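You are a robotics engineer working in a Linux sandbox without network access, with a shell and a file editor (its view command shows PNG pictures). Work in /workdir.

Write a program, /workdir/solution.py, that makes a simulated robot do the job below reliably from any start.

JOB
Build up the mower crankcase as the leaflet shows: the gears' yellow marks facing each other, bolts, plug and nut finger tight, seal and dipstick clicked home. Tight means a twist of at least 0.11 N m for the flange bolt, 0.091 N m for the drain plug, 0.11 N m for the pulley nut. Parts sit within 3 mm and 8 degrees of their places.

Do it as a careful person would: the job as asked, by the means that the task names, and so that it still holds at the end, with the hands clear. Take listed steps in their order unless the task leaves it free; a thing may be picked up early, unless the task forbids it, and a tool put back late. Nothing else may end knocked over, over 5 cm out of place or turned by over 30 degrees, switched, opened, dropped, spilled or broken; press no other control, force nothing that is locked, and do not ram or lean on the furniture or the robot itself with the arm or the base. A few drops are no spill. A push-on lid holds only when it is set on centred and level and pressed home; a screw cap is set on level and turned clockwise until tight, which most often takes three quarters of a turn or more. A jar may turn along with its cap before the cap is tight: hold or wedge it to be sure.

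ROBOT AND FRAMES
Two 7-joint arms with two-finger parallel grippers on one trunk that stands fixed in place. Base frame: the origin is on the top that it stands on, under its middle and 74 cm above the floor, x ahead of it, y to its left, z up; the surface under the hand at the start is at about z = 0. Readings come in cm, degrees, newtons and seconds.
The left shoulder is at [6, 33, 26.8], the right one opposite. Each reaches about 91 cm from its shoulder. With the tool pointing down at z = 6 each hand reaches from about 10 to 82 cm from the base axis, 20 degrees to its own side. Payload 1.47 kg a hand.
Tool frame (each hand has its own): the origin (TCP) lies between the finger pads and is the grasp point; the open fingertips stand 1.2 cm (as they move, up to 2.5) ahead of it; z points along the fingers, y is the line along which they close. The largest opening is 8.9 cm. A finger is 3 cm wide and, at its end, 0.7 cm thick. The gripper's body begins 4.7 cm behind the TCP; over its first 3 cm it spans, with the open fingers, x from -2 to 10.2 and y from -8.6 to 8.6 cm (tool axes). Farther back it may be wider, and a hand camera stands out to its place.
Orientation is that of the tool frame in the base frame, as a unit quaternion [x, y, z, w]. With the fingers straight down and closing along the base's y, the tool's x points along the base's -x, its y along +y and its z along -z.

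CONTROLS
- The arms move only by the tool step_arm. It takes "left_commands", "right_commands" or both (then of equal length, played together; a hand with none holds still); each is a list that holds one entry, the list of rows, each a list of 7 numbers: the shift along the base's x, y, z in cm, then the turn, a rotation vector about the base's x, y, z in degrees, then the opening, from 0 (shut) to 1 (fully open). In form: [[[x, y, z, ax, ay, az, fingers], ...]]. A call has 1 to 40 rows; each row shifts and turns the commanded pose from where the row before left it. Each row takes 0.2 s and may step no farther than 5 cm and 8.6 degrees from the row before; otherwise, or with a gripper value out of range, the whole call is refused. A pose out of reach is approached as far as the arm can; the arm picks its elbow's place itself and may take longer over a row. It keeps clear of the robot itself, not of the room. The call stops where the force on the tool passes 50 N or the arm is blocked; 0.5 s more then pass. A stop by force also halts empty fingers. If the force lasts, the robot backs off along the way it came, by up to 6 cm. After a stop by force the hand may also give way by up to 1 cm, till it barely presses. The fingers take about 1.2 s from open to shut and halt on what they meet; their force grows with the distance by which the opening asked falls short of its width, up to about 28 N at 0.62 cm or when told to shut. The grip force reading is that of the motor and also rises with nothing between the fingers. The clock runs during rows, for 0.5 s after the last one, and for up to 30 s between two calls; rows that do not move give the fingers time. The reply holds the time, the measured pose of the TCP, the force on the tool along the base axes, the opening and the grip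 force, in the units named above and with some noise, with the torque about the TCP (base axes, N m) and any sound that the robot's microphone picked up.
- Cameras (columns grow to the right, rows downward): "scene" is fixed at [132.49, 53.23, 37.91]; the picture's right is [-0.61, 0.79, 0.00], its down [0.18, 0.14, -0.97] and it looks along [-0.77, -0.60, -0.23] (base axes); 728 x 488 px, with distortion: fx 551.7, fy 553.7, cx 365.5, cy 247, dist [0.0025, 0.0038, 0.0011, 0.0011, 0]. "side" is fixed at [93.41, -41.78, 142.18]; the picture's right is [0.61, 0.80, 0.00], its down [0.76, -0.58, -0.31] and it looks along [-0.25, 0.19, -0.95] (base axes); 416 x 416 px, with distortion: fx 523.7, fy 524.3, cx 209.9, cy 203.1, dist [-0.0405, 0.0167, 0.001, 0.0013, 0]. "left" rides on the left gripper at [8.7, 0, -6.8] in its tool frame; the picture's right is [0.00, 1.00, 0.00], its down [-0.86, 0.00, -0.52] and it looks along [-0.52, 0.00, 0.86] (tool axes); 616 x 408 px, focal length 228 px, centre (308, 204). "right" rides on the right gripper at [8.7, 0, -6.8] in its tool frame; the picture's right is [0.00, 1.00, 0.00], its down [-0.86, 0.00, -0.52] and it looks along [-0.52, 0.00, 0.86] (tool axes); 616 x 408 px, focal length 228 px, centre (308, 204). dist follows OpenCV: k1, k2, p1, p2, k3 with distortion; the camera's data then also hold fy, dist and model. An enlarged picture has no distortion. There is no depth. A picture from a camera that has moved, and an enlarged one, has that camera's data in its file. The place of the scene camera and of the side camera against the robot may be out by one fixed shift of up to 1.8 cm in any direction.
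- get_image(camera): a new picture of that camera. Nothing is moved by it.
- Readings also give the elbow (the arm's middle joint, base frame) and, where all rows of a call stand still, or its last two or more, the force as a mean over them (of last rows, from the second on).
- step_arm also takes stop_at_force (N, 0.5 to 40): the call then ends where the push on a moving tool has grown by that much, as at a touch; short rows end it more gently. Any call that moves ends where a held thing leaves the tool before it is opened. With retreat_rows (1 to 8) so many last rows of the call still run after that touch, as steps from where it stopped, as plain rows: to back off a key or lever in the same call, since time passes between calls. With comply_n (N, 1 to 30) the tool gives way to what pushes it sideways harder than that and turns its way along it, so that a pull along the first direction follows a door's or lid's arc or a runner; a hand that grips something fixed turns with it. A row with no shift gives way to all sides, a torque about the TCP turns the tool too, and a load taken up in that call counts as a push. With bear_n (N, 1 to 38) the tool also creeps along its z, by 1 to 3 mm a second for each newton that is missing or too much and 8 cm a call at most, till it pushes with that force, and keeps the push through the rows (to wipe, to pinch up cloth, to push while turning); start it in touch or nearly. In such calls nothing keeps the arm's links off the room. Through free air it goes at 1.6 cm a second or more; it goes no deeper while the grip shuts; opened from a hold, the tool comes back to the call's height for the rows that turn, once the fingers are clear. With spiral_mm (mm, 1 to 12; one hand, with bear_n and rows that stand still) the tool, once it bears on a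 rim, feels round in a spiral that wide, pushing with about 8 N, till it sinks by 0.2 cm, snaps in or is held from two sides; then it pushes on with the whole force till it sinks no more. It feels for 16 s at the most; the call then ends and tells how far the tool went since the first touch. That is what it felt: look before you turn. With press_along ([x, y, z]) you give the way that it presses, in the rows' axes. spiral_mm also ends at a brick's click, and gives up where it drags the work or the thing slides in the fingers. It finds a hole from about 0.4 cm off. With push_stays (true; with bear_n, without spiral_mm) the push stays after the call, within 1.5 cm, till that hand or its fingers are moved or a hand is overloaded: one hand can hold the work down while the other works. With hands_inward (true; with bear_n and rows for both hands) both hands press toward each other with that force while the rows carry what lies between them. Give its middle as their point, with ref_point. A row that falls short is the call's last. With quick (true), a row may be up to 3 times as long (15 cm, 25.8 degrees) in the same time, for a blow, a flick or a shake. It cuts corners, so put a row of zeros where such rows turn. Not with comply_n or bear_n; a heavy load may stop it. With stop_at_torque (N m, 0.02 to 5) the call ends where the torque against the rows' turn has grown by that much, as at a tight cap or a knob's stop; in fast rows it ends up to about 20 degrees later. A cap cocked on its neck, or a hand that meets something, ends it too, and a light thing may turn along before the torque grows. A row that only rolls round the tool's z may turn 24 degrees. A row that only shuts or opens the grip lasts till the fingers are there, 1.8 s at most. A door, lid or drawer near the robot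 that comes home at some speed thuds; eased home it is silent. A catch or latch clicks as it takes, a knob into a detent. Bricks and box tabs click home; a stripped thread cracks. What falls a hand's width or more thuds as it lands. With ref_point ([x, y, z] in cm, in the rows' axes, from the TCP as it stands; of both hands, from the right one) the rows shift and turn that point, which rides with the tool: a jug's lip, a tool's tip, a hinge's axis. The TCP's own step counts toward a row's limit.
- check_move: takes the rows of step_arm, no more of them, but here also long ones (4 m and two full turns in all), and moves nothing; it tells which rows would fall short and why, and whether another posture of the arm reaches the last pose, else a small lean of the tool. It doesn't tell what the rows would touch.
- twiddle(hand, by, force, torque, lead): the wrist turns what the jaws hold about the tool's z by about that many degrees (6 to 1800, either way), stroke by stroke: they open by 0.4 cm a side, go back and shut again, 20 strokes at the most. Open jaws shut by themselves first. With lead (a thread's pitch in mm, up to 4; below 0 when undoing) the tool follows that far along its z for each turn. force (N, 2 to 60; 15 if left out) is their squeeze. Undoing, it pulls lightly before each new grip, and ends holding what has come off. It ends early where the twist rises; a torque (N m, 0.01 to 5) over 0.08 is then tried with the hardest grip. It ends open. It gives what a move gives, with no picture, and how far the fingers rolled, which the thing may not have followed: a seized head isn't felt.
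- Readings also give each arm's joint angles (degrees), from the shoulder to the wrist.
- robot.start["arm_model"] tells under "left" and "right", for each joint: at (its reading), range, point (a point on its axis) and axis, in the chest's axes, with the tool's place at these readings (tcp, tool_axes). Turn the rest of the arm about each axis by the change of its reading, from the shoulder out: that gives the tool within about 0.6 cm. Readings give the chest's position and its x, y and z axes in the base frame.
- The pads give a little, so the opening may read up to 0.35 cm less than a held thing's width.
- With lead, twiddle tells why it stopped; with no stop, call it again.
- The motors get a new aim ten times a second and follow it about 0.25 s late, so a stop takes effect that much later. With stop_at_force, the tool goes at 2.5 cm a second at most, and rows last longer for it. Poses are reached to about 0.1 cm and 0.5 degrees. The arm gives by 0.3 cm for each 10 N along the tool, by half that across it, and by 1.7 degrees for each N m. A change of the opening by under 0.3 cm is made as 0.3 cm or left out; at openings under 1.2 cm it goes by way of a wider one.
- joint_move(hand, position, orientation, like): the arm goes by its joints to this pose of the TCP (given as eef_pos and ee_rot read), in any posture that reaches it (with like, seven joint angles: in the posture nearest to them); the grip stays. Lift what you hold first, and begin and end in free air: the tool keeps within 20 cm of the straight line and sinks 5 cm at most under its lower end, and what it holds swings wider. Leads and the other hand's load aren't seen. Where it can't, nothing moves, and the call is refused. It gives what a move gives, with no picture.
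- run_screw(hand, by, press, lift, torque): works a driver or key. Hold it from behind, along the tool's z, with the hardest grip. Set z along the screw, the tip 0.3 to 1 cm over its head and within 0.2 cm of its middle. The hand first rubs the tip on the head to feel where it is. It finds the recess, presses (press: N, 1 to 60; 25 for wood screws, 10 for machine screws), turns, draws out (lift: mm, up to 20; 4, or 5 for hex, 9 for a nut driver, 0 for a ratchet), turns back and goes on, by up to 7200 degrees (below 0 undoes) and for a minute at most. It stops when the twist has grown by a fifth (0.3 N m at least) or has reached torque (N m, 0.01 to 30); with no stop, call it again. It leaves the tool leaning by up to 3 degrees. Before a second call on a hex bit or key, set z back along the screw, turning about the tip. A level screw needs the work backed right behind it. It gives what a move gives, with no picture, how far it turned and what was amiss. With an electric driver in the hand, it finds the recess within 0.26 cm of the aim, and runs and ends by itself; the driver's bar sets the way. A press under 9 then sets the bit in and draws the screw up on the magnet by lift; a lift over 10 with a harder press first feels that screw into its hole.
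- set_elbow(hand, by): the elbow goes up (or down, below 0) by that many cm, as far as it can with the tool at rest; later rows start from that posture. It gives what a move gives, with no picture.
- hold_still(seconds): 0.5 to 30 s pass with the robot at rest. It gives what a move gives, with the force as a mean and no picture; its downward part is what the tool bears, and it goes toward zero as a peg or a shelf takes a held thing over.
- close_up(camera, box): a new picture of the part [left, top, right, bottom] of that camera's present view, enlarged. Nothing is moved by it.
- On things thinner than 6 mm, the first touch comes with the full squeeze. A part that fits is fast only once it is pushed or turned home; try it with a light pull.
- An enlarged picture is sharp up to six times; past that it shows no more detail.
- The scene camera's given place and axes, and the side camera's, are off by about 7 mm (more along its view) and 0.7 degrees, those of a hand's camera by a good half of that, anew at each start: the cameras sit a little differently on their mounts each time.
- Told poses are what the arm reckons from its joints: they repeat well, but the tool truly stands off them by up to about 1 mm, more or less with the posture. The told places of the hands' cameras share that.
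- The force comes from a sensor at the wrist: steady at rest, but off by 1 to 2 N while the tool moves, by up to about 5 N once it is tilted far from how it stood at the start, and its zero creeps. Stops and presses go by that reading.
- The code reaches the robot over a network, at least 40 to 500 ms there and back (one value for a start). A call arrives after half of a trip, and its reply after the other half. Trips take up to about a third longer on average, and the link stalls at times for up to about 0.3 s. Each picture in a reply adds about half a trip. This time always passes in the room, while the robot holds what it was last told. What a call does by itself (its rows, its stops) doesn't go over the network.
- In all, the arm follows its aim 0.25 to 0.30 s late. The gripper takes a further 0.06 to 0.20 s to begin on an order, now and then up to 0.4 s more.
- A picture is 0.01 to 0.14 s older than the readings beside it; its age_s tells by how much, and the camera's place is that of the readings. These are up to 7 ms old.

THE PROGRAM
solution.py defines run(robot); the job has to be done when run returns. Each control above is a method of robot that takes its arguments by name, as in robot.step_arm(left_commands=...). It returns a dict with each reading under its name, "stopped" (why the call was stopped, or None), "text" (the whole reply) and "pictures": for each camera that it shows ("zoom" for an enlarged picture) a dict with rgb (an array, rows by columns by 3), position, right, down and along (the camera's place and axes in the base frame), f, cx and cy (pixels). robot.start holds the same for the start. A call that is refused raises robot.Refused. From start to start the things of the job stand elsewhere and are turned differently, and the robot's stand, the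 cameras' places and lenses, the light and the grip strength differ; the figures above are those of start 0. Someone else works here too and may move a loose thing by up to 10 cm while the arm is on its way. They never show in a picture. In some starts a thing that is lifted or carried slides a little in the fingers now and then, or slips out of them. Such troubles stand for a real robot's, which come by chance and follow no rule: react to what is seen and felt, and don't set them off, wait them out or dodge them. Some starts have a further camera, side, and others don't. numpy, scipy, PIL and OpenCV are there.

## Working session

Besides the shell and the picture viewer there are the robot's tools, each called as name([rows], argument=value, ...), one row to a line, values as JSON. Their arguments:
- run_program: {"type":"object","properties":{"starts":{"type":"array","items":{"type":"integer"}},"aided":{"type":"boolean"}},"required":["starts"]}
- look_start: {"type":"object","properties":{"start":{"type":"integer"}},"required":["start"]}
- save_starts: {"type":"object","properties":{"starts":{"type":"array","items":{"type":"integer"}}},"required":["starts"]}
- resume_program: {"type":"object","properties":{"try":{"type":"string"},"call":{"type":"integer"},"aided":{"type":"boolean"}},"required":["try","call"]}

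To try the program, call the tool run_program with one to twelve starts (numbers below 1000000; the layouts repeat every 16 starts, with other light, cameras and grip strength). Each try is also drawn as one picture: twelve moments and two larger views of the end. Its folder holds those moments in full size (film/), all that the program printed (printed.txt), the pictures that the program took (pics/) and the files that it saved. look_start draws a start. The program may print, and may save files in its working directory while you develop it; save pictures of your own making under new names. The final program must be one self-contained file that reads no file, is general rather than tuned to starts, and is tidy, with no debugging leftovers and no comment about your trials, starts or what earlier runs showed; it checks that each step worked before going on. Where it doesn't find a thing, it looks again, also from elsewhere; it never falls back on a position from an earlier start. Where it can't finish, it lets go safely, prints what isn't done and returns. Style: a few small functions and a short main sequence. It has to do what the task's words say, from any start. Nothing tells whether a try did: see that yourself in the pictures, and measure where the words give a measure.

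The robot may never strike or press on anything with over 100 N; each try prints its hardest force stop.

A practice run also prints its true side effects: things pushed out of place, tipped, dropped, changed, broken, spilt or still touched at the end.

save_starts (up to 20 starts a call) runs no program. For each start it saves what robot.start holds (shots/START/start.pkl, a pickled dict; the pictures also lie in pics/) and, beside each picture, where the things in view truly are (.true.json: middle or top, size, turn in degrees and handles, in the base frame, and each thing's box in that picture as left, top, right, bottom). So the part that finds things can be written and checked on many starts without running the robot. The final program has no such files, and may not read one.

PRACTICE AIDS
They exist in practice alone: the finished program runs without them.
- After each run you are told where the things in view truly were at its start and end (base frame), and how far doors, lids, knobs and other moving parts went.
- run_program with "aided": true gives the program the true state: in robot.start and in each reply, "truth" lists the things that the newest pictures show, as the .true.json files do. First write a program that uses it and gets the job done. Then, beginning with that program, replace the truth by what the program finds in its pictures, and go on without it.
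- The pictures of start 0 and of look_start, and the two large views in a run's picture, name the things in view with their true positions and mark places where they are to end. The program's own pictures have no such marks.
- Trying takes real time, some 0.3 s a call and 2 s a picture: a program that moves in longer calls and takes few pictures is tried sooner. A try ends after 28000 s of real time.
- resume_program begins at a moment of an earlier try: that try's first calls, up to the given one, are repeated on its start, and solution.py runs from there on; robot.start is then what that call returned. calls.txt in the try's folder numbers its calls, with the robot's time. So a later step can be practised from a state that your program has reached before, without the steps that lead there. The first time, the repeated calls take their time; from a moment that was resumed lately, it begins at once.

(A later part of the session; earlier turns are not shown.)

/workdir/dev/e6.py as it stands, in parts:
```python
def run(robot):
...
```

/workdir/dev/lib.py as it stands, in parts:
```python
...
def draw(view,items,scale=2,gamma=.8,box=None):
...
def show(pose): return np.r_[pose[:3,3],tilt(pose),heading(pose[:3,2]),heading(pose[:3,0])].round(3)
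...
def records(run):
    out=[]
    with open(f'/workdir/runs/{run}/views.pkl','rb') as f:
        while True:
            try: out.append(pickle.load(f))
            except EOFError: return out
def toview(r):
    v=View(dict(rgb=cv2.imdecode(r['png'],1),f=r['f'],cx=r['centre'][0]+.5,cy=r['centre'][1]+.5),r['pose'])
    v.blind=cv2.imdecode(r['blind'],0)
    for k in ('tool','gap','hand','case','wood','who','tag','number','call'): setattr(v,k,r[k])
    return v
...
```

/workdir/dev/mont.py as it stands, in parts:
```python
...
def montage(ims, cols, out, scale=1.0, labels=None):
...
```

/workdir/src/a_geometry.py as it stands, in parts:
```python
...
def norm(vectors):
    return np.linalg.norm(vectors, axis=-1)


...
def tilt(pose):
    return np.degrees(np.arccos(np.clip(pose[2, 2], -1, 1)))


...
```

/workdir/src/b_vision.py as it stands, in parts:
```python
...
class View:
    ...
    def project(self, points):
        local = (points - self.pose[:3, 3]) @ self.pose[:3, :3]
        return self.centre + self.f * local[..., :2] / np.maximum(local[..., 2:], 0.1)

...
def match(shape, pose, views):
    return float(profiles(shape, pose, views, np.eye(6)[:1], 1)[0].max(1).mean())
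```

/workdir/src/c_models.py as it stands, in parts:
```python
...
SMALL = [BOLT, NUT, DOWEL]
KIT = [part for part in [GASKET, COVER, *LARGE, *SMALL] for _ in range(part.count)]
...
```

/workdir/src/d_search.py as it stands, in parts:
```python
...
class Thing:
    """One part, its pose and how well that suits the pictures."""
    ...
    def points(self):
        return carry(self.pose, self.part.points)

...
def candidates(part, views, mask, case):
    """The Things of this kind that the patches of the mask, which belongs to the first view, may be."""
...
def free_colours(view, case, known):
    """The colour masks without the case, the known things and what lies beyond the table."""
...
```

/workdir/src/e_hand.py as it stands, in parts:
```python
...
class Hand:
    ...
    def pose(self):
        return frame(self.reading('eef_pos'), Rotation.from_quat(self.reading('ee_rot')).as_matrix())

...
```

```bash
cd /workdir; cat src/e_hand.py src/f_bench.py; cat dev/hooks.py dev/build.py dev/e6.py
```

```text
# ---------------------------------------------------------------- hands and the room they need

FULL_GAP = 8.88


class Failure(Exception):
    """A step did not work; the message tells what was seen or felt."""


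def fingertip(gap):
    """How far the fingertips stand ahead of the TCP at this opening."""
    return 5.5 * np.sqrt(1 - ((gap - 1.79) / 11) ** 2) - 3.0


def skin(x, y, z, spacing):
    """Points on the faces of the box with these ranges."""
    axes = [np.linspace(low, high, int(np.ceil(abs(high - low) / spacing)) + 1) for low, high in (x, y, z)]
    grid = np.stack(np.meshgrid(*axes, indexing='ij'), -1)
    outer = np.ones(grid.shape[:3], bool)
    outer[1:-1, 1:-1, 1:-1] = False
    return grid[outer]


PAD = np.vstack([skin((-1.25, 1.25), (0, 0.7), (-0.3, 0), 0.3), skin((-1.55, 1.55), (0, 0.7), (-3.9, -0.3), 0.35)])
FINGER = [PAD, skin((-0.9, 0.9), (0.7, 1.15), (-3.9, -0.9), 0.5), skin((-1.5, 1.5), (0.1, 1.7), (-5.2, -3.9), 0.6),
          skin((-1.5, 1.5), (0.1, 3.4), (-6.0, -5.2), 0.7), skin((-1.0, 1.0), (0.1, 4.4), (-8.0, -6.0), 0.8)]
BODY = np.vstack([skin((-2.3, 3.6), (-5.3, 5.3), (-8, -4.6), 0.8), skin((-6, 5), (-5.3, 5.3), (-28, -7.8), 1.5),
                  skin((7.5, 12), (-2.6, 2.6), (-11, -5.8), 1.0)])


def fingers(gap):
    """The pieces of both fingers, as points in the tool's frame."""
    return [(piece + [0, gap / 2, fingertip(gap)]) * [1, side, 1] for side in (1, -1) for piece in FINGER]


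def gripper(*gaps):
    return np.vstack([BODY, *(piece for gap in gaps for piece in fingers(gap))])


class Relief:
    """Height of whatever stands at each spot round the case."""
    CELL, CORNER = 0.1, np.array([-45, -75])

    def __init__(self, case):
        self.to_case = inv(case)
        x, y = np.mgrid[:800, :1500] * self.CELL + self.CORNER[:, None, None]
        self.height = np.clip((LEAFLET_FRONT + 1 - case[0, 3] - x) * 2.5, 0, 30) * (np.abs(y + case[1, 3]) < 28)
        self.height = self.height.astype('f4')
        for box in FITTINGS + CASE_BOXES[2:3]:
            self.add(box_corners(*box))
        self.add(rounded_box(5.42, 8.77, 2.87, RIM))
        self.add(rounded_box(4.7, 8.05, 2.15, 7.0), replace=True)
        for centre, steps in [*[(hole, [(1.1, RIM)]) for hole in BOLT_HOLES + DOWEL_HOLES],
                              (CRANK, CRANK_STEPS), (GOVERNOR_PIN, [(0.8, 7.6), (0.3, 10.25)])]:
            for radius, top in steps:
                self.add(ring(radius, top, *centre))

    def add(self, points, replace=False):
        """Raises the convex hull of the points (in the case's frame) to the highest of them."""
        cells = np.int32((points[:, 1::-1] - self.CORNER[::-1]) / self.CELL + 0.5)
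        inside = cv2.fillConvexPoly(np.zeros(self.height.shape, 'u1'), cv2.convexHull(cells), 1) > 0
        self.height[inside] = np.maximum(self.height[inside] * (not replace), points[:, 2].max())

    def with_parts(self, things):
        """A copy in which these things stand too."""
        relief = copy.copy(self)
        relief.height = self.height.copy()
        for thing in things:
            for piece in thing.part.pieces:
                relief.add(carry(self.to_case @ thing.pose, piece))
        return relief

    def above(self, points):
        """How high each of the points (in the base frame) is above what stands there."""
        x, y, z = np.moveaxis(carry(self.to_case, points) - [*self.CORNER, 0], -1, 0)
        return z - self.height[np.int32(x / self.CELL + 0.5).clip(0, 799), np.int32(y / self.CELL + 0.5).clip(0, 1499)]

    def clearance(self, pose, points):
        return self.above(carry(pose, points)).min()


def downward(position, yaw, pitch=0.0):
    """Tool pose with the fingers down; at yaw 0 the camera is on the robot's side."""
    return shift(*position) @ turn(Z, yaw) @ turn(Y, 180 + pitch)


class Hand:
    """One arm with its gripper and camera."""

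    def __init__(self, robot, name, readings):
        self.robot, self.name, self.readings = robot, name, readings
        self.side = 1 if name == 'left' else -1
        self.model = {key: np.array(value) for key, value in robot.start['arm_model'][name].items()}
        self.aim, self.opening = self.pose, FULL_GAP
        self.camera, self.case, self.wood = CAMERA, None, None
        self.load = None

    @property
    def pose(self):
        return frame(self.reading('eef_pos'), Rotation.from_quat(self.reading('ee_rot')).as_matrix())

    @property
    def gap(self):
        return float(self.reading('finger_gap'))

    def reading(self, key):
        return np.array(self.readings[f'{self.name}_{key}'])

    def call(self, control, **arguments):
        try:
            reply = getattr(self.robot, control)(**arguments)
        except self.robot.Refused as refusal:
            raise Failure(f'{control} was refused: {refusal}')
        self.readings.update(reply)
        return reply

    def forward(self, joints):
        """The tool's pose, and a point and the axis of each joint, at these joint angles."""
        chain, points, axes = shift(*self.robot.start['chest position']), [], []
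        for point, axis, angle in zip(self.model['point'], self.model['axis'], joints - self.model['at']):
            points.append(carry(chain, point))
            axes.append(chain[:3, :3] @ axis)
            spin = turn(unit(axis), angle)
            chain = chain @ shift(*(point - spin[:3, :3] @ point)) @ spin
        return chain @ frame(self.model['tcp'], self.model['tool_axes'].T), np.array(points), np.array(axes)

    def joints_for(self, pose):
        """Joint angles that reach the pose with the elbow high and off the leaflet, or None."""
        bearing = heading(pose[:2, 3] - 20 * pose[:2, 2] - self.model['point'][0, :2])
        joints = np.array([-self.side * bearing, 20, 0, 85, 0, 75, 0])
        joints[6] = self.side * wrap(heading(self.forward(joints)[0][:3, 1]) - heading(pose[:3, 1])) * -1
        for _ in range(25):
            reached, points, axes = self.forward(joints)
            error = offset(reached, pose) * [1, 1, 1, 0.35, 0.35, 0.35]
            if np.abs(error).max() < 0.03:
                joints[6] = wrap(joints[6])
                fits = joints[1] < (61 if joints[0] > 10 else 75) and joints[3] > 28 and abs(joints[6]) < 168
                return joints if fits and -90 < joints[5] < 170 and abs(joints[4]) < 165 else None
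            slopes = np.vstack([np.cross(axes, reached[:3, 3] - points).T, 20 * axes.T]) * [1, 1, 0, 1, 1, 1, 1]
            step = np.degrees(slopes.T @ np.linalg.solve(slopes @ slopes.T + np.eye(6), error))
            joints = joints + step / max(1, np.abs(step).max() / 25)
        return None

    def points(self):
        """The gripper and what it holds, as points in the tool's frame."""
        held = [carry(self.load[1], self.load[0].points)] if self.load else []
        return np.vstack([gripper(self.gap), *held])

    def rows(self, rows, **options):
        """Plays rows of shifts and turns; tells why the call stopped, if it did."""
        for first in range(0, len(rows), 40):
            commands = [[*map(float, row), float(self.opening / FULL_GAP)] for row in rows[first:first + 40]]
            stopped = self.call('step_arm', **{f'{self.name}_commands': [commands]}, **options)['stopped']
            if stopped or 'bear_n' in options:
                self.aim = self.pose
                return stopped
            for row in commands:
                self.aim = nudge(self.aim, row[:6])
        return None

    def move(self, goal, pace=4.0, rest=1, **options):
        """Straight to the goal, pace cm a row; tells why the call stopped, if it did."""
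        step = offset(self.aim, goal)
        count = int(max(norm(step[:3]) / pace, norm(step[3:]) / 8)) + 1
        return self.rows([step / count] * count + [np.zeros(6)] * rest, **options)

    def go(self, goal, pace=4.0, rest=1):
        stopped = self.move(goal, pace, rest)
        if stopped:
            raise Failure(f'the {self.name} arm stopped: {stopped}')

    def grip(self, opening):
        self.opening = float(np.clip(opening, 0, FULL_GAP))
        self.rows([np.zeros(6)])

    def swing(self, goal, joints):
        quaternion = Rotation.from_matrix(goal[:3, :3]).as_quat()
        stopped = self.call('joint_move', hand=self.name, position=goal[:3, 3].tolist(),
                            orientation=quaternion.tolist(), like=joints.tolist())['stopped']
        self.aim = self.pose if stopped else goal
        if stopped:
            raise Failure(f'the {self.name} arm stopped: {stopped}')

    def travel(self, goal, relief):
        """To the goal through free air: up as far as needed, across, and down."""
        points, now = self.points(), self.aim
        for level in np.arange(min(now[2, 3], goal[2, 3]), 45, 2.0):
            start, end = (shift(z=max(level - pose[2, 3], 0)) @ pose for pose in (now, goal))
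            first, last = self.joints_for(start), self.joints_for(end)
            first = self.reading('joint angles') if first is None or start is now else first
            if last is None:
                break
            path = [self.forward(joints)[0] for joints in np.linspace(first, last, 24)]
            if min(relief.clearance(pose, points) for pose in path) > 1.5:
                if start[2, 3] > now[2, 3] + 0.05:
                    self.go(start, rest=0)
                if np.abs(last - first).max() < 20:
                    self.go(end, rest=0)
                else:
                    self.swing(end, last)
                return self.go(goal)
        raise Failure(f'the {self.name} arm finds no free way')

    def look(self, points=None, margin=0.6):
        """A picture from this hand, enlarged round the points (base frame) if any are given."""
        pose = self.pose @ self.camera
        if points is None:
            view = View(self.call('get_image', camera=self.name)['pictures'][self.name], pose)
        else:
            whole = self.robot.start['pictures'][self.name]
            local, size = carry(inv(pose), points), np.array(whole['rgb'].shape[1::-1])
            pixels = [whole['cx'], whole['cy']] + whole['f'] * local[:, :2] / local[:, 2:].clip(1)
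            half = np.maximum(np.ptp(pixels, axis=0) / 2 + margin * whole['f'] / local[:, 2].min(), size / 12)
            middle = np.clip((pixels.min(0) + pixels.max(0)) / 2, size / 12, size * 11 / 12)
            box = np.int32(np.clip([middle - half, middle + half], 0, size)).ravel().tolist()
            view = View(self.call('close_up', camera=self.name, box=box)['pictures']['zoom'], pose)
        for piece in fingers(self.gap):
            view.blind |= view.silhouette(carry(self.pose, piece), 2)
        view.wood = self.wood
        return view


# ---------------------------------------------------------------- the bench

class Bench:
    """Both hands, the case, the parts that lie about and those that are built in."""

    def __init__(self, robot):
        readings = dict(robot.start)
        self.hands = [Hand(robot, name, readings) for name in ('left', 'right')]
        self.case, self.loose, self.built = shift(50), [], []
        self.ground = Relief(self.case)

    def relief(self, without=None):
        return self.ground.with_parts(thing for thing in self.loose + self.built if thing is not without)

    def other(self, hand):
        return self.hands[hand is self.hands[0]]

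    def park(self, hand):
        if hand.aim[1, 3] * hand.side < 47 or hand.aim[2, 3] < 25:
            hand.travel(downward((44, 48 * hand.side, 30), 180), self.relief())

    def bring(self, hand, goal):
        """Takes the hand to the goal after the other one has made room."""
        self.park(self.other(hand))
        hand.travel(goal, self.relief())

    def get_bearings(self):
        """Finds the case and, on it, how each camera really sits on its hand."""
        for hand in self.hands:
            self.bring(hand, downward((44, 5 * hand.side, 32), 180, 15))
            view = hand.look(box_corners(50, 0, 12, 24, 0) + RIM * Z)
            case = scan(CASE, [shift(50) @ turn(Z, yaw) for yaw in range(-12, 13, 3)], view, 16, 0.3)[0]
            views = [(hand.pose, view)]
            for place, yaw in (((0, 0, 24), 90), ((0, 0, 24), 270), ((-3, 20 * hand.side, 28), 180)):
                self.bring(hand, downward(carry(case, place), yaw))
                views.append((hand.pose, hand.look(carry(case, CASE.marks[:, :3]), 1.5)))
            hand.camera, hand.case, error = calibrate(views, case)
            if error > 1.5:
                raise Failure('the crankcase was not found')
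            self.case, self.ground = hand.case, Relief(hand.case)

    def survey(self):
        """Looks the whole board over and notes where the parts lie that are still to go in."""
        views, board = [], carry(self.case, np.mgrid[-15:16, -40:41, 1:2].reshape(3, -1).T)
        for hand in self.hands[::-1]:
            tiles = []
            for x, y in ((11.5, 12), (-8.5, 12), (-8.5, 35), (10.5, 35)):
                middle = carry(self.case, (x, y * hand.side, 0))
                self.bring(hand, downward(middle + (-6, 0, 32), 180, 15))
                tiles.append(hand.look(box_corners(*middle[:2], 11, 14, 0), 0))
            wood = [view.sample(tints(view), view.project(board[view.shows(board)])[None])[0] for view in tiles]
            for view in tiles:
                view.wood = hand.wood = np.median(np.vstack(wood), 0)
            views += tiles
        self.loose = inventory(views, self.case, KIT)

    def viewpoints(self, thing):
        """A hand and two poses for it, from which its camera sees the thing from above and aslant."""
        relief, open_hand = self.relief(), gripper(FULL_GAP)
        for height in np.arange(6, 25, 2) + 1.5 * thing.part.radius:
            for hand in sorted(self.hands, key=lambda hand: -hand.side * thing.middle[1]):
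                now = heading(-hand.aim[:3, 0])
                for yaw in sorted(range(0, 360, 30), key=lambda yaw: abs(wrap(yaw - now))):
                    aslant = downward(thing.middle + height * Z, yaw)
                    poses = [aslant @ turn(Y, 10) @ shift(-8), aslant]
                    if all(relief.clearance(pose, open_hand) > 2 and hand.joints_for(pose) is not None
                           for pose in poses):
                        return hand, poses
        raise Failure(f'no hand gets near the {thing.part.name}')


# ================================================================ DEV HOOKS
import pickle, sys, time, traceback
np.set_printoptions(precision=2, suppress=True, linewidth=200)
def say(*a):
    with open('out.txt', 'a') as f: print(*a, file=f)
def show(pose): return np.r_[pose[:3, 3], tilt(pose), heading(pose[:3, 2]), heading(pose[:3, 0])].round(2)
def who(skip=2):
    f, names = sys._getframe(skip), []
    while f and len(names) < 5 and f.f_code.co_name != 'run':
        names.append(f.f_code.co_name); f = f.f_back
    return '<'.join(n for n in names if n not in ('rows', 'move', '<listcomp>', '<genexpr>'))
COUNT = dict(call=0, view=0, fit=0, tag='')
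_call, _look, _fit = Hand.call, Hand.look, fit
def call(self, control, **a):
    COUNT['call'] += 1
    try: r = _call(self, control, **a)
    except Failure as e:
        COUNT['call'] -= 1; say('  REFUSED', control, e); raise
    if control not in ('close_up', 'get_image'):
        o = {k: v for k, v in a.items() if not k.endswith('commands') and k not in ('hand', 'position', 'orientation', 'like')}
        n = [len(v[0]) for k, v in a.items() if k.endswith('commands')]
        extra = ' '.join(l for l in r['text'].split('\n') if not l.startswith(('left_', 'right_', 'time_s', 'chest')) and 'joints allow' not in l)
        say(f"  #{COUNT['call']} t={r['time_s']:.0f} {self.name[0]} {control}{n or ''} {o or ''} {who()} p={self.reading('eef_pos')} f={self.reading('ft_force')} g={self.gap} {extra[:400]}")
    return r
def look(self, *a, **k):
    v = _look(self, *a, **k); v.number = COUNT['view']; COUNT['view'] += 1
    with open('views.pkl', 'ab') as f:
        pickle.dump(dict(kind='view', number=v.number, png=cv2.imencode('.png', v.rgb)[1], f=v.f, centre=v.centre, pose=v.pose, tool=self.pose, gap=self.gap,
                         hand=self.name, case=self.case, wood=self.wood, blind=cv2.imencode('.png', v.blind)[1], who=who(), tag=COUNT['tag'], call=COUNT['call']), f)
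    say(f'  view {v.number} {who()} f={v.f:.0f}')
    return v
def keep(**k):
    with open('views.pkl', 'ab') as f: pickle.dump(k, f)
_go = Hand.go
def go(self, *a, **k):
    _go(self, *a, **k)
    if k.get('rest', 1): say('     off', offset(self.aim, self.pose))
Hand.call, Hand.look, Hand.go = call, look, go
import glob,sys
s=''.join(open(f).read() for f in sorted(glob.glob('/workdir/src/[a-z]_*.py')))
if len(sys.argv)>1:
    s+=open('/workdir/dev/hooks.py').read()
    for f in sys.argv[1:]: s+='\n'+open(f).read()
open('/workdir/solution.py','w').write(s); compile(s,'solution.py','exec'); print(len(s.split('\n')),'lines')
def run(robot):
    try:
        b=Bench(robot); b.get_bearings(); say('case',show(b.hands[0].case),show(b.hands[1].case))
        t=time.process_time(); b.survey(); say('survey cpu',time.process_time()-t)
        keep(kind='loose',things=[(t.part.name,t.pose,t.score) for t in b.loose])
        for t in sorted(b.loose,key=lambda t:-t.middle[1]):
            try:
                hand,poses=b.viewpoints(t); COUNT['tag']=(t.part.name,t.pose); say(t.part.name,show(t.pose),round(t.score,2))
                for p in poses:
                    b.bring(hand,p); hand.look(t.points,2.5)
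            except Failure as e: say('FAIL',e); print('FAIL',e)
    except Exception:
        say(traceback.format_exc()); print(traceback.format_exc()[-300:])
```

```bash
cd /workdir; cat dev/lib.py dev/t_inv.py dev/mont.py; ls runs runs/009_start17; head -c 3000 runs/009_start17/out.txt; ls start0 start0/pics
```

```text
"""dev: loads src/*.py into one namespace and adds drawing helpers"""
import glob, os, sys, pickle, json, time
from util import *
for _f in sorted(glob.glob('/workdir/src/[a-y]_*.py')):
    exec(compile(open(_f).read(), _f, 'exec'))
def told(p):
    R=np.array([p['right'],p['down'],p['along']]).T
    u,_,v=np.linalg.svd(R)
    return frame(p['position'],u@v)
def draw(view,items,scale=2,gamma=.8,box=None):
    im=cv2.resize((255*(view.rgb[...,::-1]/255.)**gamma).astype('u1'),None,fx=scale,fy=scale,interpolation=cv2.INTER_CUBIC)
    for k,(shape,pose) in enumerate(items):
        pts,px,n=view.trace(shape,pose)
        if not len(px): continue
        c=view.contrast(px[:,None],n)[:,0]
        for p,cc in zip(px,c):
            cv2.circle(im,tuple(np.int32(((p+.5)*scale-.5)*8)),8,(0,255,0) if cc>.35 else (0,0,255),-1,cv2.LINE_AA,3)
    if box is not None:
        x0,y0,x1,y1=[int(max(b,0)*scale) for b in box]; im=im[y0:y1,x0:x1]
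    return im
def show(pose): return np.r_[pose[:3,3],tilt(pose),heading(pose[:3,2]),heading(pose[:3,0])].round(3)
def crisp(shape,pose,views):
    c=[]
    for v in views:
        pts,px,n=v.trace(shape,pose)
        if len(px): c.append(v.contrast(px[:,None],n)[:,0]**2)
    return np.concatenate(c).mean() if c else 0
def refine(make,g,cases,spread,keys=None,span=.06,rounds=2,n=7,searches=0):
    """cases: list of [views,pose]; scans each dimension"""
    for it in range(rounds):
        S=make(g)
        for c in cases: c[1]=fit(S,c[1],c[0],spread,searches=searches)[0]
        for k in keys or g:
            vals=g[k]+np.linspace(-span,span,n)
            sc=np.array([np.mean([crisp(S,T,v) for v,T in cases]) for S in (make({**g,k:x}) for x in vals)])
            i=int(np.argmax(sc)); x=vals[i]
            if 0<i<n-1: x+=(vals[1]-vals[0])*.5*(sc[i+1]-sc[i-1])/(2*sc[i]-sc[i-1]-sc[i+1]+1e-12)
            g[k]=round(float(x),3)
        span*=.6
    return g
def truth(st):
    T={}
    for f in glob.glob(f'/workdir/shots/{st}/pics/*.true.json'):
        for t in json.load(open(f))['things']: T[(t['name'],tuple(t['centre']))]=t
    return list(T.values())
def case_y(st): return [t for t in truth(st) if 'gasket' in t['name']][0]['centre'][1]+27.5
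def calibrated(log,c,tags=('cal','case')):
    """views with calibrated poses; view.case is the case pose for that hand"""
    V=[]
    for p in log:
        tool=frame(p['pos'],p['R']); v=View(p,tool@CAMERA); v.tool=tool; v.tag=p['tag']; v.hand=p['hand']; V.append(v)
    for hand in ('left','right'):
        cal=[v for v in V if v.hand==hand and v.tag in tags]
        cal=[v for v in cal if fit(CASE,shift(49.5,c),[v],(.8,.8,.8,.5,.5,.5),searches=2)[1]>.6]
        if len(cal)>=2: m,K,e=calibrate([(v.tool,v) for v in cal],shift(49.5,c))
        else: m,K,e=CAMERA,shift(49.5,c),-1
        for v in V:
            if v.hand==hand: v.pose=v.tool@m; v.case=K; v.mount=m; v.err=e
    return V
def survey(st): return calibrated(pickle.load(open(f'/workdir/data/survey{st}.pkl','rb')),case_y(st))
def aspic(v): return dict(rgb=v.rgb,position=v.pose[:3,3],right=v.pose[:3,0],down=v.pose[:3,1],along=v.pose[:3,2],f=v.f,cx=v.centre[0],cy=v.centre[1])
def circle_scan(cases,rs,zs):
    """cases: (view,pose of axis). mean contrast of circle (r,z)"""
    a=np.radians(np.arange(0,360,10.)); out=np.zeros((len(zs),len(rs)))
    R,Zz,A=np.meshgrid(rs,zs,a)
    P=np.stack([R*np.cos(A),R*np.sin(A),Zz],-1); T=np.stack([-np.sin(A),np.cos(A),0*A],-1)
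    for v,pose in cases:
        px=v.project(carry(pose,P)); w=unit(v.project(carry(pose,P+.01*T))-px); n=(w[...,::-1]*[1,-1]).reshape(-1,2); px=px.reshape(-1,1,2)
        c=np.concatenate([v.contrast(px[i:i+30000],n[i:i+30000]) for i in range(0,len(px),30000)])
        out+=(c.reshape(A.shape)**2).mean(-1)
    return out/len(cases)
def peaks(sc,rs,zs,n=8,size=(9,5)):
    m=(sc>=ndimage.maximum_filter(sc,size)); ij=np.argwhere(m); ij=ij[np.argsort(-sc[m])][:n]
    return sorted([(round(zs[i],2),round(rs[j],2),round(sc[i,j],2)) for i,j in ij])
def records(run):
    out=[]
    with open(f'/workdir/runs/{run}/views.pkl','rb') as f:
        while True:
            try: out.append(pickle.load(f))
            except EOFError: return out
def toview(r):
    v=View(dict(rgb=cv2.imdecode(r['png'],1),f=r['f'],cx=r['centre'][0]+.5,cy=r['centre'][1]+.5),r['pose'])
    v.blind=cv2.imdecode(r['blind'],0)
    for k in ('tool','gap','hand','case','wood','who','tag','number','call'): setattr(v,k,r[k])
    return v
def bgr(r): return cv2.imdecode(r['png'],1)[...,::-1]
def fitbox(im,w,h):
    s=min(w/im.shape[1],h/im.shape[0]); return cv2.resize(im,None,fx=s,fy=s,interpolation=cv2.INTER_AREA if s<1 else cv2.INTER_CUBIC)
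class FakeRobot:
    def __init__(self,st): self.start=pickle.load(open(f'/workdir/shots/{st%16}/start.pkl','rb'))
    class Refused(Exception): pass
import sys; sys.path.insert(0,'/workdir/dev')
import os; os.environ['OMP_NUM_THREADS']=os.environ['OPENBLAS_NUM_THREADS']='1'
from lib import *
cv2.setNumThreads(1)
NAMES={'bearing':'crank bearing','dowel':'dowel pin','gasket':'case gasket','cover':'sump cover','bolt':'flange bolt','pulley':'drive pulley'}
def tiles(st):
    if isinstance(st,str):
        T=[toview(r) for r in records(st) if r['kind']=='view' and r['who'].startswith('survey')][:8]; K=T[0].case; st=int(st.split('start')[1])%16
    else:
        V=survey(st); T=[v for v in V if v.tag=='tile']; K=V[0].case
    board=carry(K,np.mgrid[-15:16,-40:41,1:2].reshape(3,-1).T)
    for h in ('left','right'):
        w=np.median(np.vstack([v.sample(tints(v),v.project(board[v.shows(board)])[None])[0] for v in T if v.hand==h]),0)
        for v in T:
            if v.hand==h: v.wood=w
    return T,K,st
def one(name):
    T,K,st=tiles(name)
    t=time.process_time(); F=inventory(T,K,KIT); t=time.process_time()-t
    tr=truth(st); line=f'{name} {t:.0f}s '; ims=[]
    for p in dict.fromkeys(KIT):
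        L=[f for f in F if f.part is p]
        g=[np.array(x['centre']) for x in tr if x['name']==NAMES.get(p.name,p.name)]
        s=''
        for f in L:
            ok=min([norm((f.middle-c)[:2]) for c in g],default=-1)
            s+=f' {f.score*100:.0f}'+('!' if ok>.8 and p is not BOLT else '')
        if len(L)<p.count and p not in SMALL: s+=' MISSING'
        line+=' '+''.join(w[:2] for w in p.name.split())+s+';'
        if p is BOLT:
            g=[np.array(x['centre']) for x in tr if x['name'] in('flange bolt','dowel pin')]
            line+=' miss:'+str([round(float(d),1) for d in (min(norm((f.middle-c)[:2]) for f in L) for c in g) if d>1.1])
        for k in range(p.count):
            if k>=len(L): ims.append(np.zeros((100,100,3),'u1')); continue
            pose=L[k].pose; c=L[k].middle
            v=min(T,key=lambda v:norm(v.project(c)-[308,204])); u,w=v.project(c); r=p.shape.size*9+8
            ims.append(cv2.resize(draw(v,[(p.shape,pose)],3,box=(u-r,w-r,u+r,w+r)),(100,100),interpolation=cv2.INTER_AREA))
    if isinstance(name,int): pickle.dump([(f.part.name,f.pose,f.score) for f in F],open(f'/workdir/data/inv{st}.pkl','wb'))
    return line,ims
if __name__=='__main__':
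    from multiprocessing import Pool
    sts=[int(a) if a.isdigit() else a for a in sys.argv[1:]] or range(16); ims=[]
    for line,im in Pool(2).imap(one,sts): print(line); ims+=im[2:]
    montage(ims,18,'/tmp/m.png')
import sys, cv2, numpy as np
def montage(ims, cols, out, scale=1.0, labels=None):
    ims=[cv2.imread(i) if isinstance(i,str) else i for i in ims]
    ims=[cv2.resize(i,None,fx=scale,fy=scale,interpolation=cv2.INTER_AREA if scale<1 else cv2.INTER_CUBIC) for i in ims]
    h=max(i.shape[0] for i in ims); w=max(i.shape[1] for i in ims)
    rows=(len(ims)+cols-1)//cols
    M=np.zeros((rows*h,cols*w,3),np.uint8)
    for k,i in enumerate(ims):
        if i.ndim==2: i=cv2.cvtColor(i,cv2.COLOR_GRAY2BGR)
        M[k//cols*h:k//cols*h+i.shape[0],k%cols*w:k%cols*w+i.shape[1]]=i
        if labels: cv2.putText(M,str(labels[k]),(k%cols*w+4,k//cols*h+16),0,0.55,(0,255,255),2)
    cv2.imwrite(out,M)
if __name__=='__main__':
    out,cols,scale=sys.argv[1],int(sys.argv[2]),float(sys.argv[3])
    fs=sys.argv[4:]
    montage(fs,cols,out,scale,[f.split('/')[-1][:-4] for f in fs])
runs:
002_start0
003_start0
004_start0
004_start1
004_start10
004_start11
004_start2
004_start3
004_start4
004_start5
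004_start6
004_start7
004_start8
004_start9
005_start1
005_start10
005_start12
005_start13
005_start14
005_start15
005_start2
005_start6
005_start7
006_start0
007_start0
008_start0
008_start4
009_start17
009_start18
009_start21
009_start22
009_start25
009_start28
009_start29
009_start31

runs/009_start17:
calls.txt
film
film.png
out.txt
pics
printed.txt
solution.py
views.pkl
  #1 t=3 r joint_move  swing<travel<park<bring<get_bearings p=[ 44.01 -47.99  29.97] f=[-0.2  0.1 -0.1] g=8.88 
  #2 t=4 r step_arm[2]  go<go<travel p=[ 44.02 -47.96  29.98] f=[0.1 0.1 0. ] g=8.88 
     off [ 0.02  0.04 -0.02 -0.11  0.23  0.23]
  #3 t=9 l joint_move  swing<travel<bring<get_bearings p=[43.99  5.02 31.99] f=[ 0.2 -0.1  0.3] g=8.88 
  #4 t=10 l step_arm[2]  go<go<travel p=[43.97  5.   31.99] f=[0.3 0.  0.3] g=8.88 
     off [-0.03  0.   -0.01  0.24 -0.06 -0.08]
  view 0 get_bearings f=337
  #6 t=15 l joint_move  swing<travel<bring<get_bearings p=[49.31  9.78 23.98] f=[0.1 0.2 0. ] g=8.88 
  #7 t=16 l step_arm[2]  go<go<travel p=[49.29  9.76 23.98] f=[-0.1  0.1  0. ] g=8.88 
     off [-0.01 -0.04 -0.02  0.16 -0.    0.  ]
  view 1 get_bearings f=409
  #9 t=21 l joint_move  swing<travel<bring<get_bearings p=[49.3   9.81 24.  ] f=[0.2 0.  0. ] g=8.88 
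  #10 t=22 l step_arm[2]  go<go<travel p=[49.3   9.82 24.  ] f=[ 0.3 -0.2 -0.1] g=8.88 
     off [ 0.    0.02  0.    0.16 -0.    0.16]
  view 2 get_bearings f=409
  #12 t=26 l joint_move  swing<travel<bring<get_bearings p=[46.32 29.84 27.99] f=[ 0.1  0.  -0.1] g=8.88 
  #13 t=27 l step_arm[2]  go<go<travel p=[46.34 29.82 27.99] f=[ 0.1 -0.1 -0.1] g=8.88 
     off [ 0.04  0.02 -0.01 -0.23 -0.23 -0.11]
  view 3 get_bearings f=550
  #15 t=29 l joint_move  swing<travel<park<bring<get_bearings p=[43.97 48.   30.03] f=[ 0.1 -0.3 -0.1] g=8.88 
  #16 t=30 l step_arm[2]  go<go<travel p=[43.98 47.98 30.02] f=[ 0.2 -0.1  0. ] g=8.88 
     off [-0.02 -0.02  0.02  0.11 -0.11 -0.11]
  #17 t=33 r joint_move  swing<travel<bring<get_bearings p=[44.05 -5.1  31.97] f=[-0.6  0.7 -0.5] g=8.88 
  #18 t=35 r step_arm[2]  go<go<travel p=[44.   -4.95 31.97] f=[-0.3  0.4 -0.3] g=8.88 
     off [ 0.    0.05 -0.03  0.11  0.05  0.01]
  view 4 get_bearings f=336
  #20 t=39 r joint_move  swing<travel<bring<get_bearings p=[49.66 10.42 24.02] f=[-0.2  0.3  0. ] g=8.88 
  #21 t=40 r step_arm[2]  go<go<travel p=[49.62 10.41 24.01] f=[-0.1  0.1  0. ] g=8.88 
     off [ 0.02  0.01  0.01 -0.    0.   -0.16]
  view 5 get_bearings f=409
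  #23 t=45 r joint_move  swing<travel<bring<get_bearings p=[49.61 10.41 24.01] f=[-0.3  0.   0. ] g=8.88 
  #24 t=47 r step_arm[2]  go<go<travel p=[49.62 10.4  23.99] f=[-0.3  0.1  0. ] g=8.88 
     off [ 0.02  0.   -0.01  0.    0.16  0.  ]
  view 6 get_bearings f=409
  #26 t=50 r joint_move  swing<travel<bring<get_bearings p=[46.58 -9.69 28.  ] f=[-0.2  0.4  0. ] g=8.88 
  #27 t=51 r step_arm[2]  go<go<travel p=[46.59 -9.65 28.  ] f=[-0.2  0.1 -0.2] g=8.88 
     off [-0.01 -0.05  0.    0.11 -0.34 -0.11]
  view 7 get_bearings f=550
case [49.47 10.01  0.    0.    0.   -0.05] [49.39 10.01  0.    0.    0.    0.16]
  #29 t=53 r step_arm[3]  go<go<travel p=[54.95 -1.93 32.02] f=[-0.6  0.5 -0.3] g=8.88 
  #30 t=54 r step_arm[2]  go<go<travel p=[54.93 -1.94 32.02] f=[-0.7  0.4  0. ] g=8.88 
     off [ 0.01  0.01  0.02  0.03  0.05 -0.23]
  view 8 survey f=698
  #32 t=57 r joint_move  swing<travel<bring<sustart0:
pics

start0/pics:
000_left.json
000_left.png
000_right.json
000_right.png
000_scene.json
000_scene.png
000_side.json
000_side.png
```

View /workdir/start0/pics/000_scene.png

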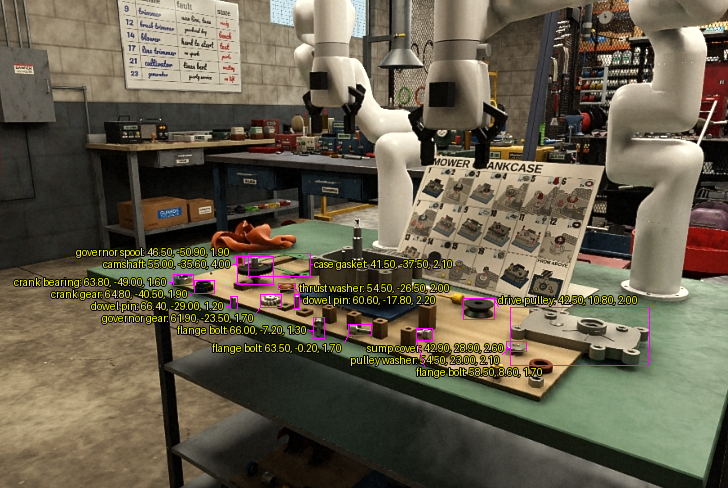

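View /workdir/start0/pics/000_side.png

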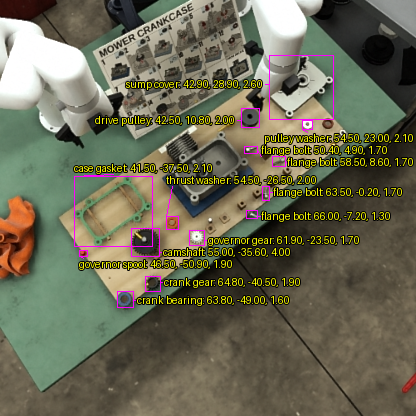

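```bash
cd /workdir; cat dev/util.py; ls data /tmp/*.png | head -80; grep -v '^ ' runs/009_start17/out.txt; tail -3 runs/009_start17/out.txt
```

```text
import numpy as np, cv2, pickle, json, sys
from scipy.spatial.transform import Rotation as Rot
from mont import montage
np.set_printoptions(precision=3,suppress=True,linewidth=160)
def rect(p,x0,x1,y0,y1,z,ppc):
    X,Y=np.meshgrid(np.arange(x0,x1,1/ppc),np.arange(y0,y1,1/ppc),indexing='ij')
    P=np.stack([X,Y,X*0+z],-1)-p['position']
    d=P@p['along']; u=p['cx']+p['f']*(P@p['right'])/d; v=p['cy']+p['f']*(P@p['down'])/d
    return cv2.remap(np.ascontiguousarray(p['rgb'][...,::-1]),u.astype('f4'),v.astype('f4'),cv2.INTER_CUBIC)
def plane(p,O,ex,ez,xr,zr,ppc,gamma=.7,grid=1):
    """picture resampled on the plane O+a*ex+b*ez (a to the right, b down) with a 1 cm grid"""
    O,ex,ez=[np.asarray(v,float) for v in (O,ex,ez)]
    X,Z=np.meshgrid(np.arange(*xr,1/ppc),np.arange(*zr,1/ppc))
    P=O+X[...,None]*ex+Z[...,None]*ez-p['position']
    d=P@p['along']; u=p['cx']+p['f']*(P@p['right'])/d; v=p['cy']+p['f']*(P@p['down'])/d
    im=cv2.remap(np.ascontiguousarray(p['rgb'][...,::-1]),u.astype('f4'),v.astype('f4'),cv2.INTER_CUBIC)
    im=(255*(im/255.)**gamma).astype('u1'); g=im.copy()
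    if grid:
        for x in np.arange(np.ceil(xr[0]),xr[1],grid): cv2.line(g,(int(round((x-xr[0])*ppc)),0),(int(round((x-xr[0])*ppc)),9999),(0,0,255) if abs(x)<1e-6 else (0,200,0),1)
        for z in np.arange(np.ceil(zr[0]),zr[1],grid): cv2.line(g,(0,int(round((z-zr[0])*ppc))),(9999,int(round((z-zr[0])*ppc))),(0,0,255) if abs(z)<1e-6 else (0,200,0),1)
    return cv2.addWeighted(im,.55,g,.45,0)
/tmp/m.png
/tmp/m2.png

data:
inv0.pkl
inv1.pkl
inv10.pkl
inv11.pkl
inv12.pkl
inv13.pkl
inv14.pkl
inv15.pkl
inv2.pkl
inv3.pkl
inv4.pkl
inv5.pkl
inv6.pkl
inv7.pkl
inv8.pkl
inv9.pkl
survey0.pkl
survey1.pkl
survey10.pkl
survey11.pkl
survey12.pkl
survey13.pkl
survey14.pkl
survey15.pkl
survey2.pkl
survey3.pkl
survey4.pkl
survey5.pkl
survey6.pkl
survey7.pkl
survey8.pkl
survey9.pkl
case [49.47 10.01  0.    0.    0.   -0.05] [49.39 10.01  0.    0.    0.    0.16]
survey cpu 23.210642995
pulley [51.72 52.96  0.39 12.23 89.61 71.61] 0.64
drain plug [  46.26   52.2    -0.23    3.16 -123.17   54.54] 0.69
seal [  64.14   50.5     1.36    5.78 -117.     -0.07] 0.75
pulley washer [54.33 42.95  1.25  3.45 15.25 -0.04] 0.83
cover [ 41.49  37.33   0.99   0.14 165.67   0.07] 0.72
bolt [63.41 32.42  0.    0.    0.    0.  ] 0.19
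bolt [38.21 24.36  0.    0.    0.    0.  ] 0.16
bolt [65.67 22.06  0.    0.    0.    0.  ] 0.16
bolt [33.85 22.04  0.    0.    0.    0.  ] 0.2
bolt [34.85 20.41  0.    0.    0.    0.  ] 0.14
bolt [65.77 15.86  0.    0.    0.    0.  ] 0.18
bolt [30.47 15.    0.    0.    0.    0.  ] 0.15
dipstick [ 59.37   9.04   1.63  90.57  86.28 -93.91] 0.62
bolt [62.17  6.3   0.    0.    0.    0.  ] 0.23
bolt [67.51  3.94  0.    0.    0.    0.  ] 0.22
thrust washer [ 54.36  -6.5    1.63   1.37 107.81  -0.02] 0.69
governor gear [63.06 -6.61  1.61  2.29 85.83  3.6 ] 0.68
camshaft [ 58.88 -14.88   1.11   0.44 -57.73   0.22] 0.71
gasket [ 41.41 -17.52   1.91   0.18  98.25   0.1 ] 0.66
crank gear [ 63.14 -25.42   0.65   0.31  79.62  14.37] 0.54
governor spool [ 45.9  -29.48   1.64 177.03 142.92 179.83] 0.86
bearing [ 54.72 -30.96   0.46  10.6   46.93  -0.21] 0.47
  #188 t=279 r step_arm[2]  go<go<travel p=[ 54.77 -30.88  10.05] f=[-0.1  0.1 -0.2] g=8.88 
     off [-0.02  0.    0.   -0.11 -0.34 -0.11]
  view 59  f=780
```

```bash
cd /workdir; cat > dev/t_insp.py <<'EOF'
import sys; sys.path.insert(0,'/workdir/dev')
import os; os.environ['OMP_NUM_THREADS']=os.environ['OPENBLAS_NUM_THREADS']='1'
from lib import *
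cv2.setNumThreads(1)
PARTS={p.name:p for p in KIT}
def one(run):
    R=records(run); loose=[Thing(PARTS[n],p,s) for n,p,s in [r for r in R if r['kind']=='loose'][0]['things']]
    V=[r for r in R if r['kind']=='view' and r['tag']]
    lines=[]; ims=[]
    for a,b in zip(V[::2],V[1::2]):
        th=[t for t in loose if np.allclose(t.pose,a['tag'][1])][0]
        if ONLY and th.part.name not in ONLY: continue
        views=[toview(a),toview(b)]; K=views[0].case
        t=time.process_time()
        known=[o for o in loose if o is not th and o.part not in SMALL]
        kinds=SMALL if th.part in SMALL else [th.part]
        masks=free_colours(views[0],K,known)
        F=sorted([c for p in kinds for c in candidates(p,views,masks[p.colour],K) if norm((c.middle-th.middle)[:2])<2.5],key=lambda c:-c.score)
        t=time.process_time()-t
        if F:
            f=F[0]; alt=[c for c in F if c.part is not f.part or abs(tilt(c.pose)-tilt(f.pose))>20 or norm(c.middle-f.middle)>.4]
            lines.append(f'{run[-2:]} {th.part.name[:9]:9} {th.score:.2f} -> {f.part.name[:9]:9} {f.score:.2f} m{match(f.part.shape,f.pose,views):.2f} {show(f.pose).round(2)} low {f.points[:,2].min():.2f} alt {alt[0].part.name[:5]+" %.2f"%alt[0].score if alt else ""} {t:.0f}s')
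        else: lines.append(f'{run[-2:]} {th.part.name[:9]:9} {th.score:.2f} -> none')
        c=(F[0] if F else th).middle; pair=[]
        for v in views:
            u,w=v.project(c); r=(F[0] if F else th).part.shape.size*.45*v.f/norm(c-v.pose[:3,3])+15
            im=draw(v,[(F[0].part.shape,F[0].pose)] if F else [],1,box=(u-r,w-r,u+r,w+r))
            pair.append(cv2.resize(im,(120,120),interpolation=cv2.INTER_AREA) if im.size else np.zeros((120,120,3),'u1'))
        im=np.hstack(pair); cv2.putText(im,lines[-1][:2]+' '+(f'{F[0].part.name[:5]} {F[0].score:.2f}' if F else 'none'),(2,12),0,.45,(0,255,255),1); ims.append(im)
    return lines,ims
ONLY=sys.argv[1].split(',') if sys.argv[1]!='all' else []
if __name__=='__main__':
    from multiprocessing import Pool
    ims=[]
    for lines,im in Pool(2).imap(one,[f'009_start{s}' for s in sys.argv[2:]]): print('\n'.join(lines)); ims+=im
    montage(ims,7,'/tmp/m.png')
EOF
python3 dev/t_insp.py bolt 17 18 21 22 25 28 29 31
```

```text
17 bolt      0.19 -> nut       0.67 m0.78 [  63.37   32.4     1.01    2.59 -103.44  -24.43] low 0.97 alt bolt 0.36 2s
17 bolt      0.16 -> bolt      0.43 m0.55 [ 36.99  26.21   1.33  77.87 -53.94  21.86] low 0.98 alt bolt 0.23 7s
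17 bolt      0.16 -> bolt      0.40 m0.61 [ 64.56  23.38   1.92 110.79 -45.14  87.8 ] low -0.02 alt bolt 0.29 3s
17 bolt      0.20 -> bolt      0.45 m0.56 [  35.31   19.49    1.34   78.55  114.28 -157.77] low 0.97 alt nut 0.23 3s
17 bolt      0.14 -> bolt      0.43 m0.57 [ 35.3   19.48   1.37  78.6  114.08 174.07] low 1.00 alt dowel 0.25 6s
17 bolt      0.18 -> bolt      0.44 m0.65 [  66.96   14.9     0.31   54.97  140.25 -154.07] low 0.06 alt dowel 0.28 5s
17 bolt      0.15 -> none
17 bolt      0.23 -> dowel     0.68 m0.74 [62.3   6.06  1.04  0.18 49.9   0.03] low 1.04 alt bolt 0.25 4s
17 bolt      0.22 -> dowel     0.52 m0.57 [66.61  4.11  0.4  88.39  4.51  5.36] low -0.09 alt dowel 0.35 3s
18 bolt      0.19 -> nut       0.47 m0.69 [66.1  24.97  0.65 38.2   5.16  1.65] low 0.07 alt bolt 0.26 4s
18 bolt      0.17 -> bolt      0.41 m0.55 [  42.54   18.42    1.35   78.65 -179.97 -102.65] low 0.98 alt dowel 0.14 3s
18 bolt      0.14 -> bolt      0.39 m0.55 [  42.55   18.41    1.37   78.57 -179.97 -102.51] low 1.00 alt nut 0.35 3s
18 bolt      0.14 -> bolt      0.38 m0.56 [ 66.78  15.84   0.36  78.37  88.55 167.13] low -0.00 alt bolt 0.27 3s
18 bolt      0.14 -> bolt      0.35 m0.60 [ 64.45  14.09   1.34  78.55 -92.68 -32.39] low 0.97 alt dowel 0.28 8s
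18 bolt      0.17 -> bolt      0.36 m0.61 [ 64.43  14.07   1.42  78.29 -92.6  -33.42] low 1.06 alt nut 0.30 8s
18 bolt      0.21 -> dowel     0.54 m0.61 [65.52  8.97  0.46 89.97 -0.29 12.47] low -0.04 alt dowel 0.39 11s
18 bolt      0.15 -> bolt      0.33 m0.55 [  65.56    3.52    1.31   78.29  152.73 -130.34] low 0.95 alt dowel 0.27 6s
18 bolt      0.21 -> dowel     0.58 m0.69 [63.2  -2.05  1.39 60.83 88.96 91.56] low 1.02 alt dowel 0.46 3s
21 bolt      0.18 -> nut       0.62 m0.71 [ 61.87  37.76   1.01   3.19 119.07 113.66] low 0.95 alt bolt 0.31 2s
21 bolt      0.14 -> nut       0.34 m0.45 [ 64.36  18.38   1.84  83.12 -53.55 -16.38] low 0.90 alt dowel 0.34 3s
21 bolt      0.16 -> dowel     0.37 m0.55 [  65.1    18.23    1.1     0.77 -159.49   -0.04] low 1.10 alt bolt 0.33 7s
21 bolt      0.16 -> bolt      0.32 m0.45 [ 44.7   13.22   3.91 175.52  87.77  93.54] low 0.17 alt nut 0.32 9s
21 bolt      0.18 -> bolt      0.30 m0.40 [  60.52    6.69    4.58  179.37 -174.15  113.7 ] low 0.87 alt nut 0.29 6s
21 bolt      0.18 -> dowel     0.49 m0.56 [66.21  4.81  0.26  2.6  56.34 -0.09] low 0.24 alt bolt 0.29 2s
21 bolt      0.19 -> bolt      0.46 m0.57 [ 59.95   0.92   1.28  77.88 -29.99  57.7 ] low 0.93 alt bolt 0.23 3s
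21 bolt      0.22 -> dowel     0.60 m0.67 [ 59.55 -10.1    1.18   2.02 -81.09  -0.02] low 1.16 alt bolt 0.26 2s
22 bolt      0.19 -> nut       0.60 m0.75 [55.49 52.27 -0.02  3.34 -9.23 53.38] low -0.07 alt bolt 0.37 2s
22 bolt      0.16 -> bolt      0.40 m0.51 [ 48.61  24.87   1.39  78.53  72.23 149.72] low 1.02 alt dowel 0.25 3s
22 bolt      0.14 -> bolt      0.39 m0.49 [ 48.62  24.84   1.36  78.8   72.48 150.14] low 0.98 alt dowel 0.24 2s
22 bolt      0.17 -> bolt      0.44 m0.52 [  69.09   26.05    0.27   69.74 -167.55 -114.52] low -0.05 alt bolt 0.26 3s
22 bolt      0.19 -> dowel     0.36 m0.44 [61.16 19.04  0.91  8.92 -2.5  -0.27] low 0.85 alt nut 0.28 3s
22 bolt      0.19 -> bolt      0.40 m0.53 [ 62.81  14.22   1.35  78.44  27.95 104.98] low 0.99 alt bolt 0.30 3s
22 bolt      0.16 -> bolt      0.39 m0.50 [ 62.8   14.19   1.4   78.34  28.16 105.4 ] low 1.04 alt bolt 0.21 3s
22 bolt      0.23 -> dowel     0.69 m0.74 [66.58 -9.37  0.01  0.5  90.65  0.02] low 0.00 alt bolt 0.30 2s
22 bolt      0.22 -> dowel     0.71 m0.77 [ 66.34 -24.29  -0.     0.48  76.13  -0.04] low -0.00 alt bolt 0.30 2s
25 bolt      0.23 -> nut       0.64 m0.76 [  65.36   10.68    0.99    2.14 -131.75   67.49] low 0.96 alt bolt 0.28 2s
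25 bolt      0.16 -> bolt      0.44 m0.50 [  51.85    5.75    1.35   78.43 -172.25  -80.1 ] low 0.99 alt bolt 0.19 2s
25 bolt      0.17 -> bolt      0.42 m0.48 [  51.85    5.76    1.35   78.49 -172.25  -95.39] low 0.99 alt bolt 0.36 2s
25 bolt      0.18 -> bolt      0.43 m0.52 [  62.07    1.62    1.38   78.05  170.75 -112.53] low 1.03 alt bolt 0.21 2s
25 bolt      0.18 -> bolt      0.57 m0.63 [  69.27   -3.24    0.35   78.44  165.72 -176.36] low -0.01 alt dowel 0.20 5s
25 bolt      0.13 -> none
25 bolt      0.24 -> dowel     0.71 m0.77 [ 66.37  -8.75  -0.02   0.06 -35.02  -0.01] low -0.02 alt bolt 0.30 7s
25 bolt      0.18 -> bolt      0.46 m0.59 [ 60.17 -10.25   1.38  78.36 -10.98  48.64] low 1.02 alt bolt 0.25 4s
25 bolt      0.23 -> dowel     0.66 m0.74 [ 65.09 -37.63   1.01   0.52  21.58  -0.12] low 1.01 alt nut 0.28 2s
28 bolt      0.18 -> nut       0.48 m0.64 [65.92 47.94  0.61 39.46 -3.72  1.65] low 0.01 alt nut 0.28 3s
28 bolt      0.15 -> bolt      0.43 m0.52 [  48.86   23.75    1.38   78.21 -179.4  -102.88] low 1.03 alt bolt 0.31 2s
28 bolt      0.16 -> bolt      0.38 m0.48 [  63.59   20.39    1.45   78.4  -164.44  -76.72] low 1.09 alt bolt 0.30 6s
28 bolt      0.16 -> bolt      0.48 m0.59 [ 64.46  18.5    1.75 109.18 -13.28 106.41] low -0.05 alt bolt 0.35 5s
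28 bolt      0.20 -> bolt      0.42 m0.53 [58.33  8.11  1.39 78.66 15.32 92.56] low 1.01 alt bolt 0.33 2s
28 bolt      0.22 -> dowel     0.62 m0.68 [  66.19   -0.56    0.04    1.99 -166.7    -0.04] low 0.02 alt nut 0.32 2s
28 bolt      0.25 -> dowel     0.67 m0.72 [ 66.1  -10.93   0.01   0.25  32.34   0.  ] low 0.01 alt bolt 0.28 2s
29 bolt      0.16 -> nut       0.50 m0.59 [66.48 34.07  0.85 89.5  -6.5  83.48] low 0.01 alt dowel 0.34 2s
29 bolt      0.21 -> bolt      0.56 m0.58 [62.24 23.46  1.23  0.64 71.5  61.53] low 1.23 alt nut 0.33 2s
29 bolt      0.14 -> dowel     0.37 m0.52 [57.79 18.6   0.45  6.94 54.56 -0.27] low 0.40 alt nut 0.33 11s
29 bolt      0.20 -> dowel     0.37 m0.47 [  57.98   18.91    0.46    2.78 -108.3     0.  ] low 0.44 alt nut 0.28 9s
29 bolt      0.20 -> bolt      0.33 m0.44 [ 43.41  18.56   4.37 179.28  49.05 158.65] low 0.67 alt nut 0.31 6s
29 bolt      0.18 -> dowel     0.65 m0.73 [  66.34   13.45    0.01    0.42 -123.08    0.08] low 0.01 alt bolt 0.27 4s
29 bolt      0.20 -> dowel     0.32 m0.42 [  60.99   11.2     1.54    6.99 -160.84   -0.02] low 1.49 alt nut 0.25 6s
29 bolt      0.13 -> none
29 bolt      0.13 -> none
29 bolt      0.23 -> dowel     0.45 m0.59 [ 60.36 -38.35   0.56  85.49  75.69  75.95] low 0.07 alt bolt 0.27 3s
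31 bolt      0.22 -> nut       0.64 m0.75 [ 60.52  19.16   1.08   1.8  136.01 142.68] low 1.05 alt nut 0.38 2s
31 bolt      0.17 -> bolt      0.46 m0.58 [ 55.98   9.49   1.38  78.37 -32.66  44.12] low 1.02 alt bolt 0.21 8s
31 bolt      0.17 -> bolt      0.46 m0.57 [ 41.38   3.46   1.39  78.1   99.98 160.27] low 1.04 alt bolt 0.20 2s
31 bolt      0.19 -> bolt      0.41 m0.50 [  56.54    4.9     1.27   77.52 -171.3   -95.17] low 0.92 alt bolt 0.31 5s
31 bolt      0.19 -> bolt      0.45 m0.56 [  64.05   -7.81    1.31   77.94  115.58 -167.67] low 0.96 alt bolt 0.28 2s
31 bolt      0.17 -> bolt      0.46 m0.56 [  64.09   -7.79    1.32   77.67  115.74 -167.92] low 0.97 alt bolt 0.19 4s
31 bolt      0.24 -> dowel     0.49 m0.57 [ 65.48 -10.83   0.12  91.39   4.16 162.35] low -0.44 alt dowel 0.41 5s
```

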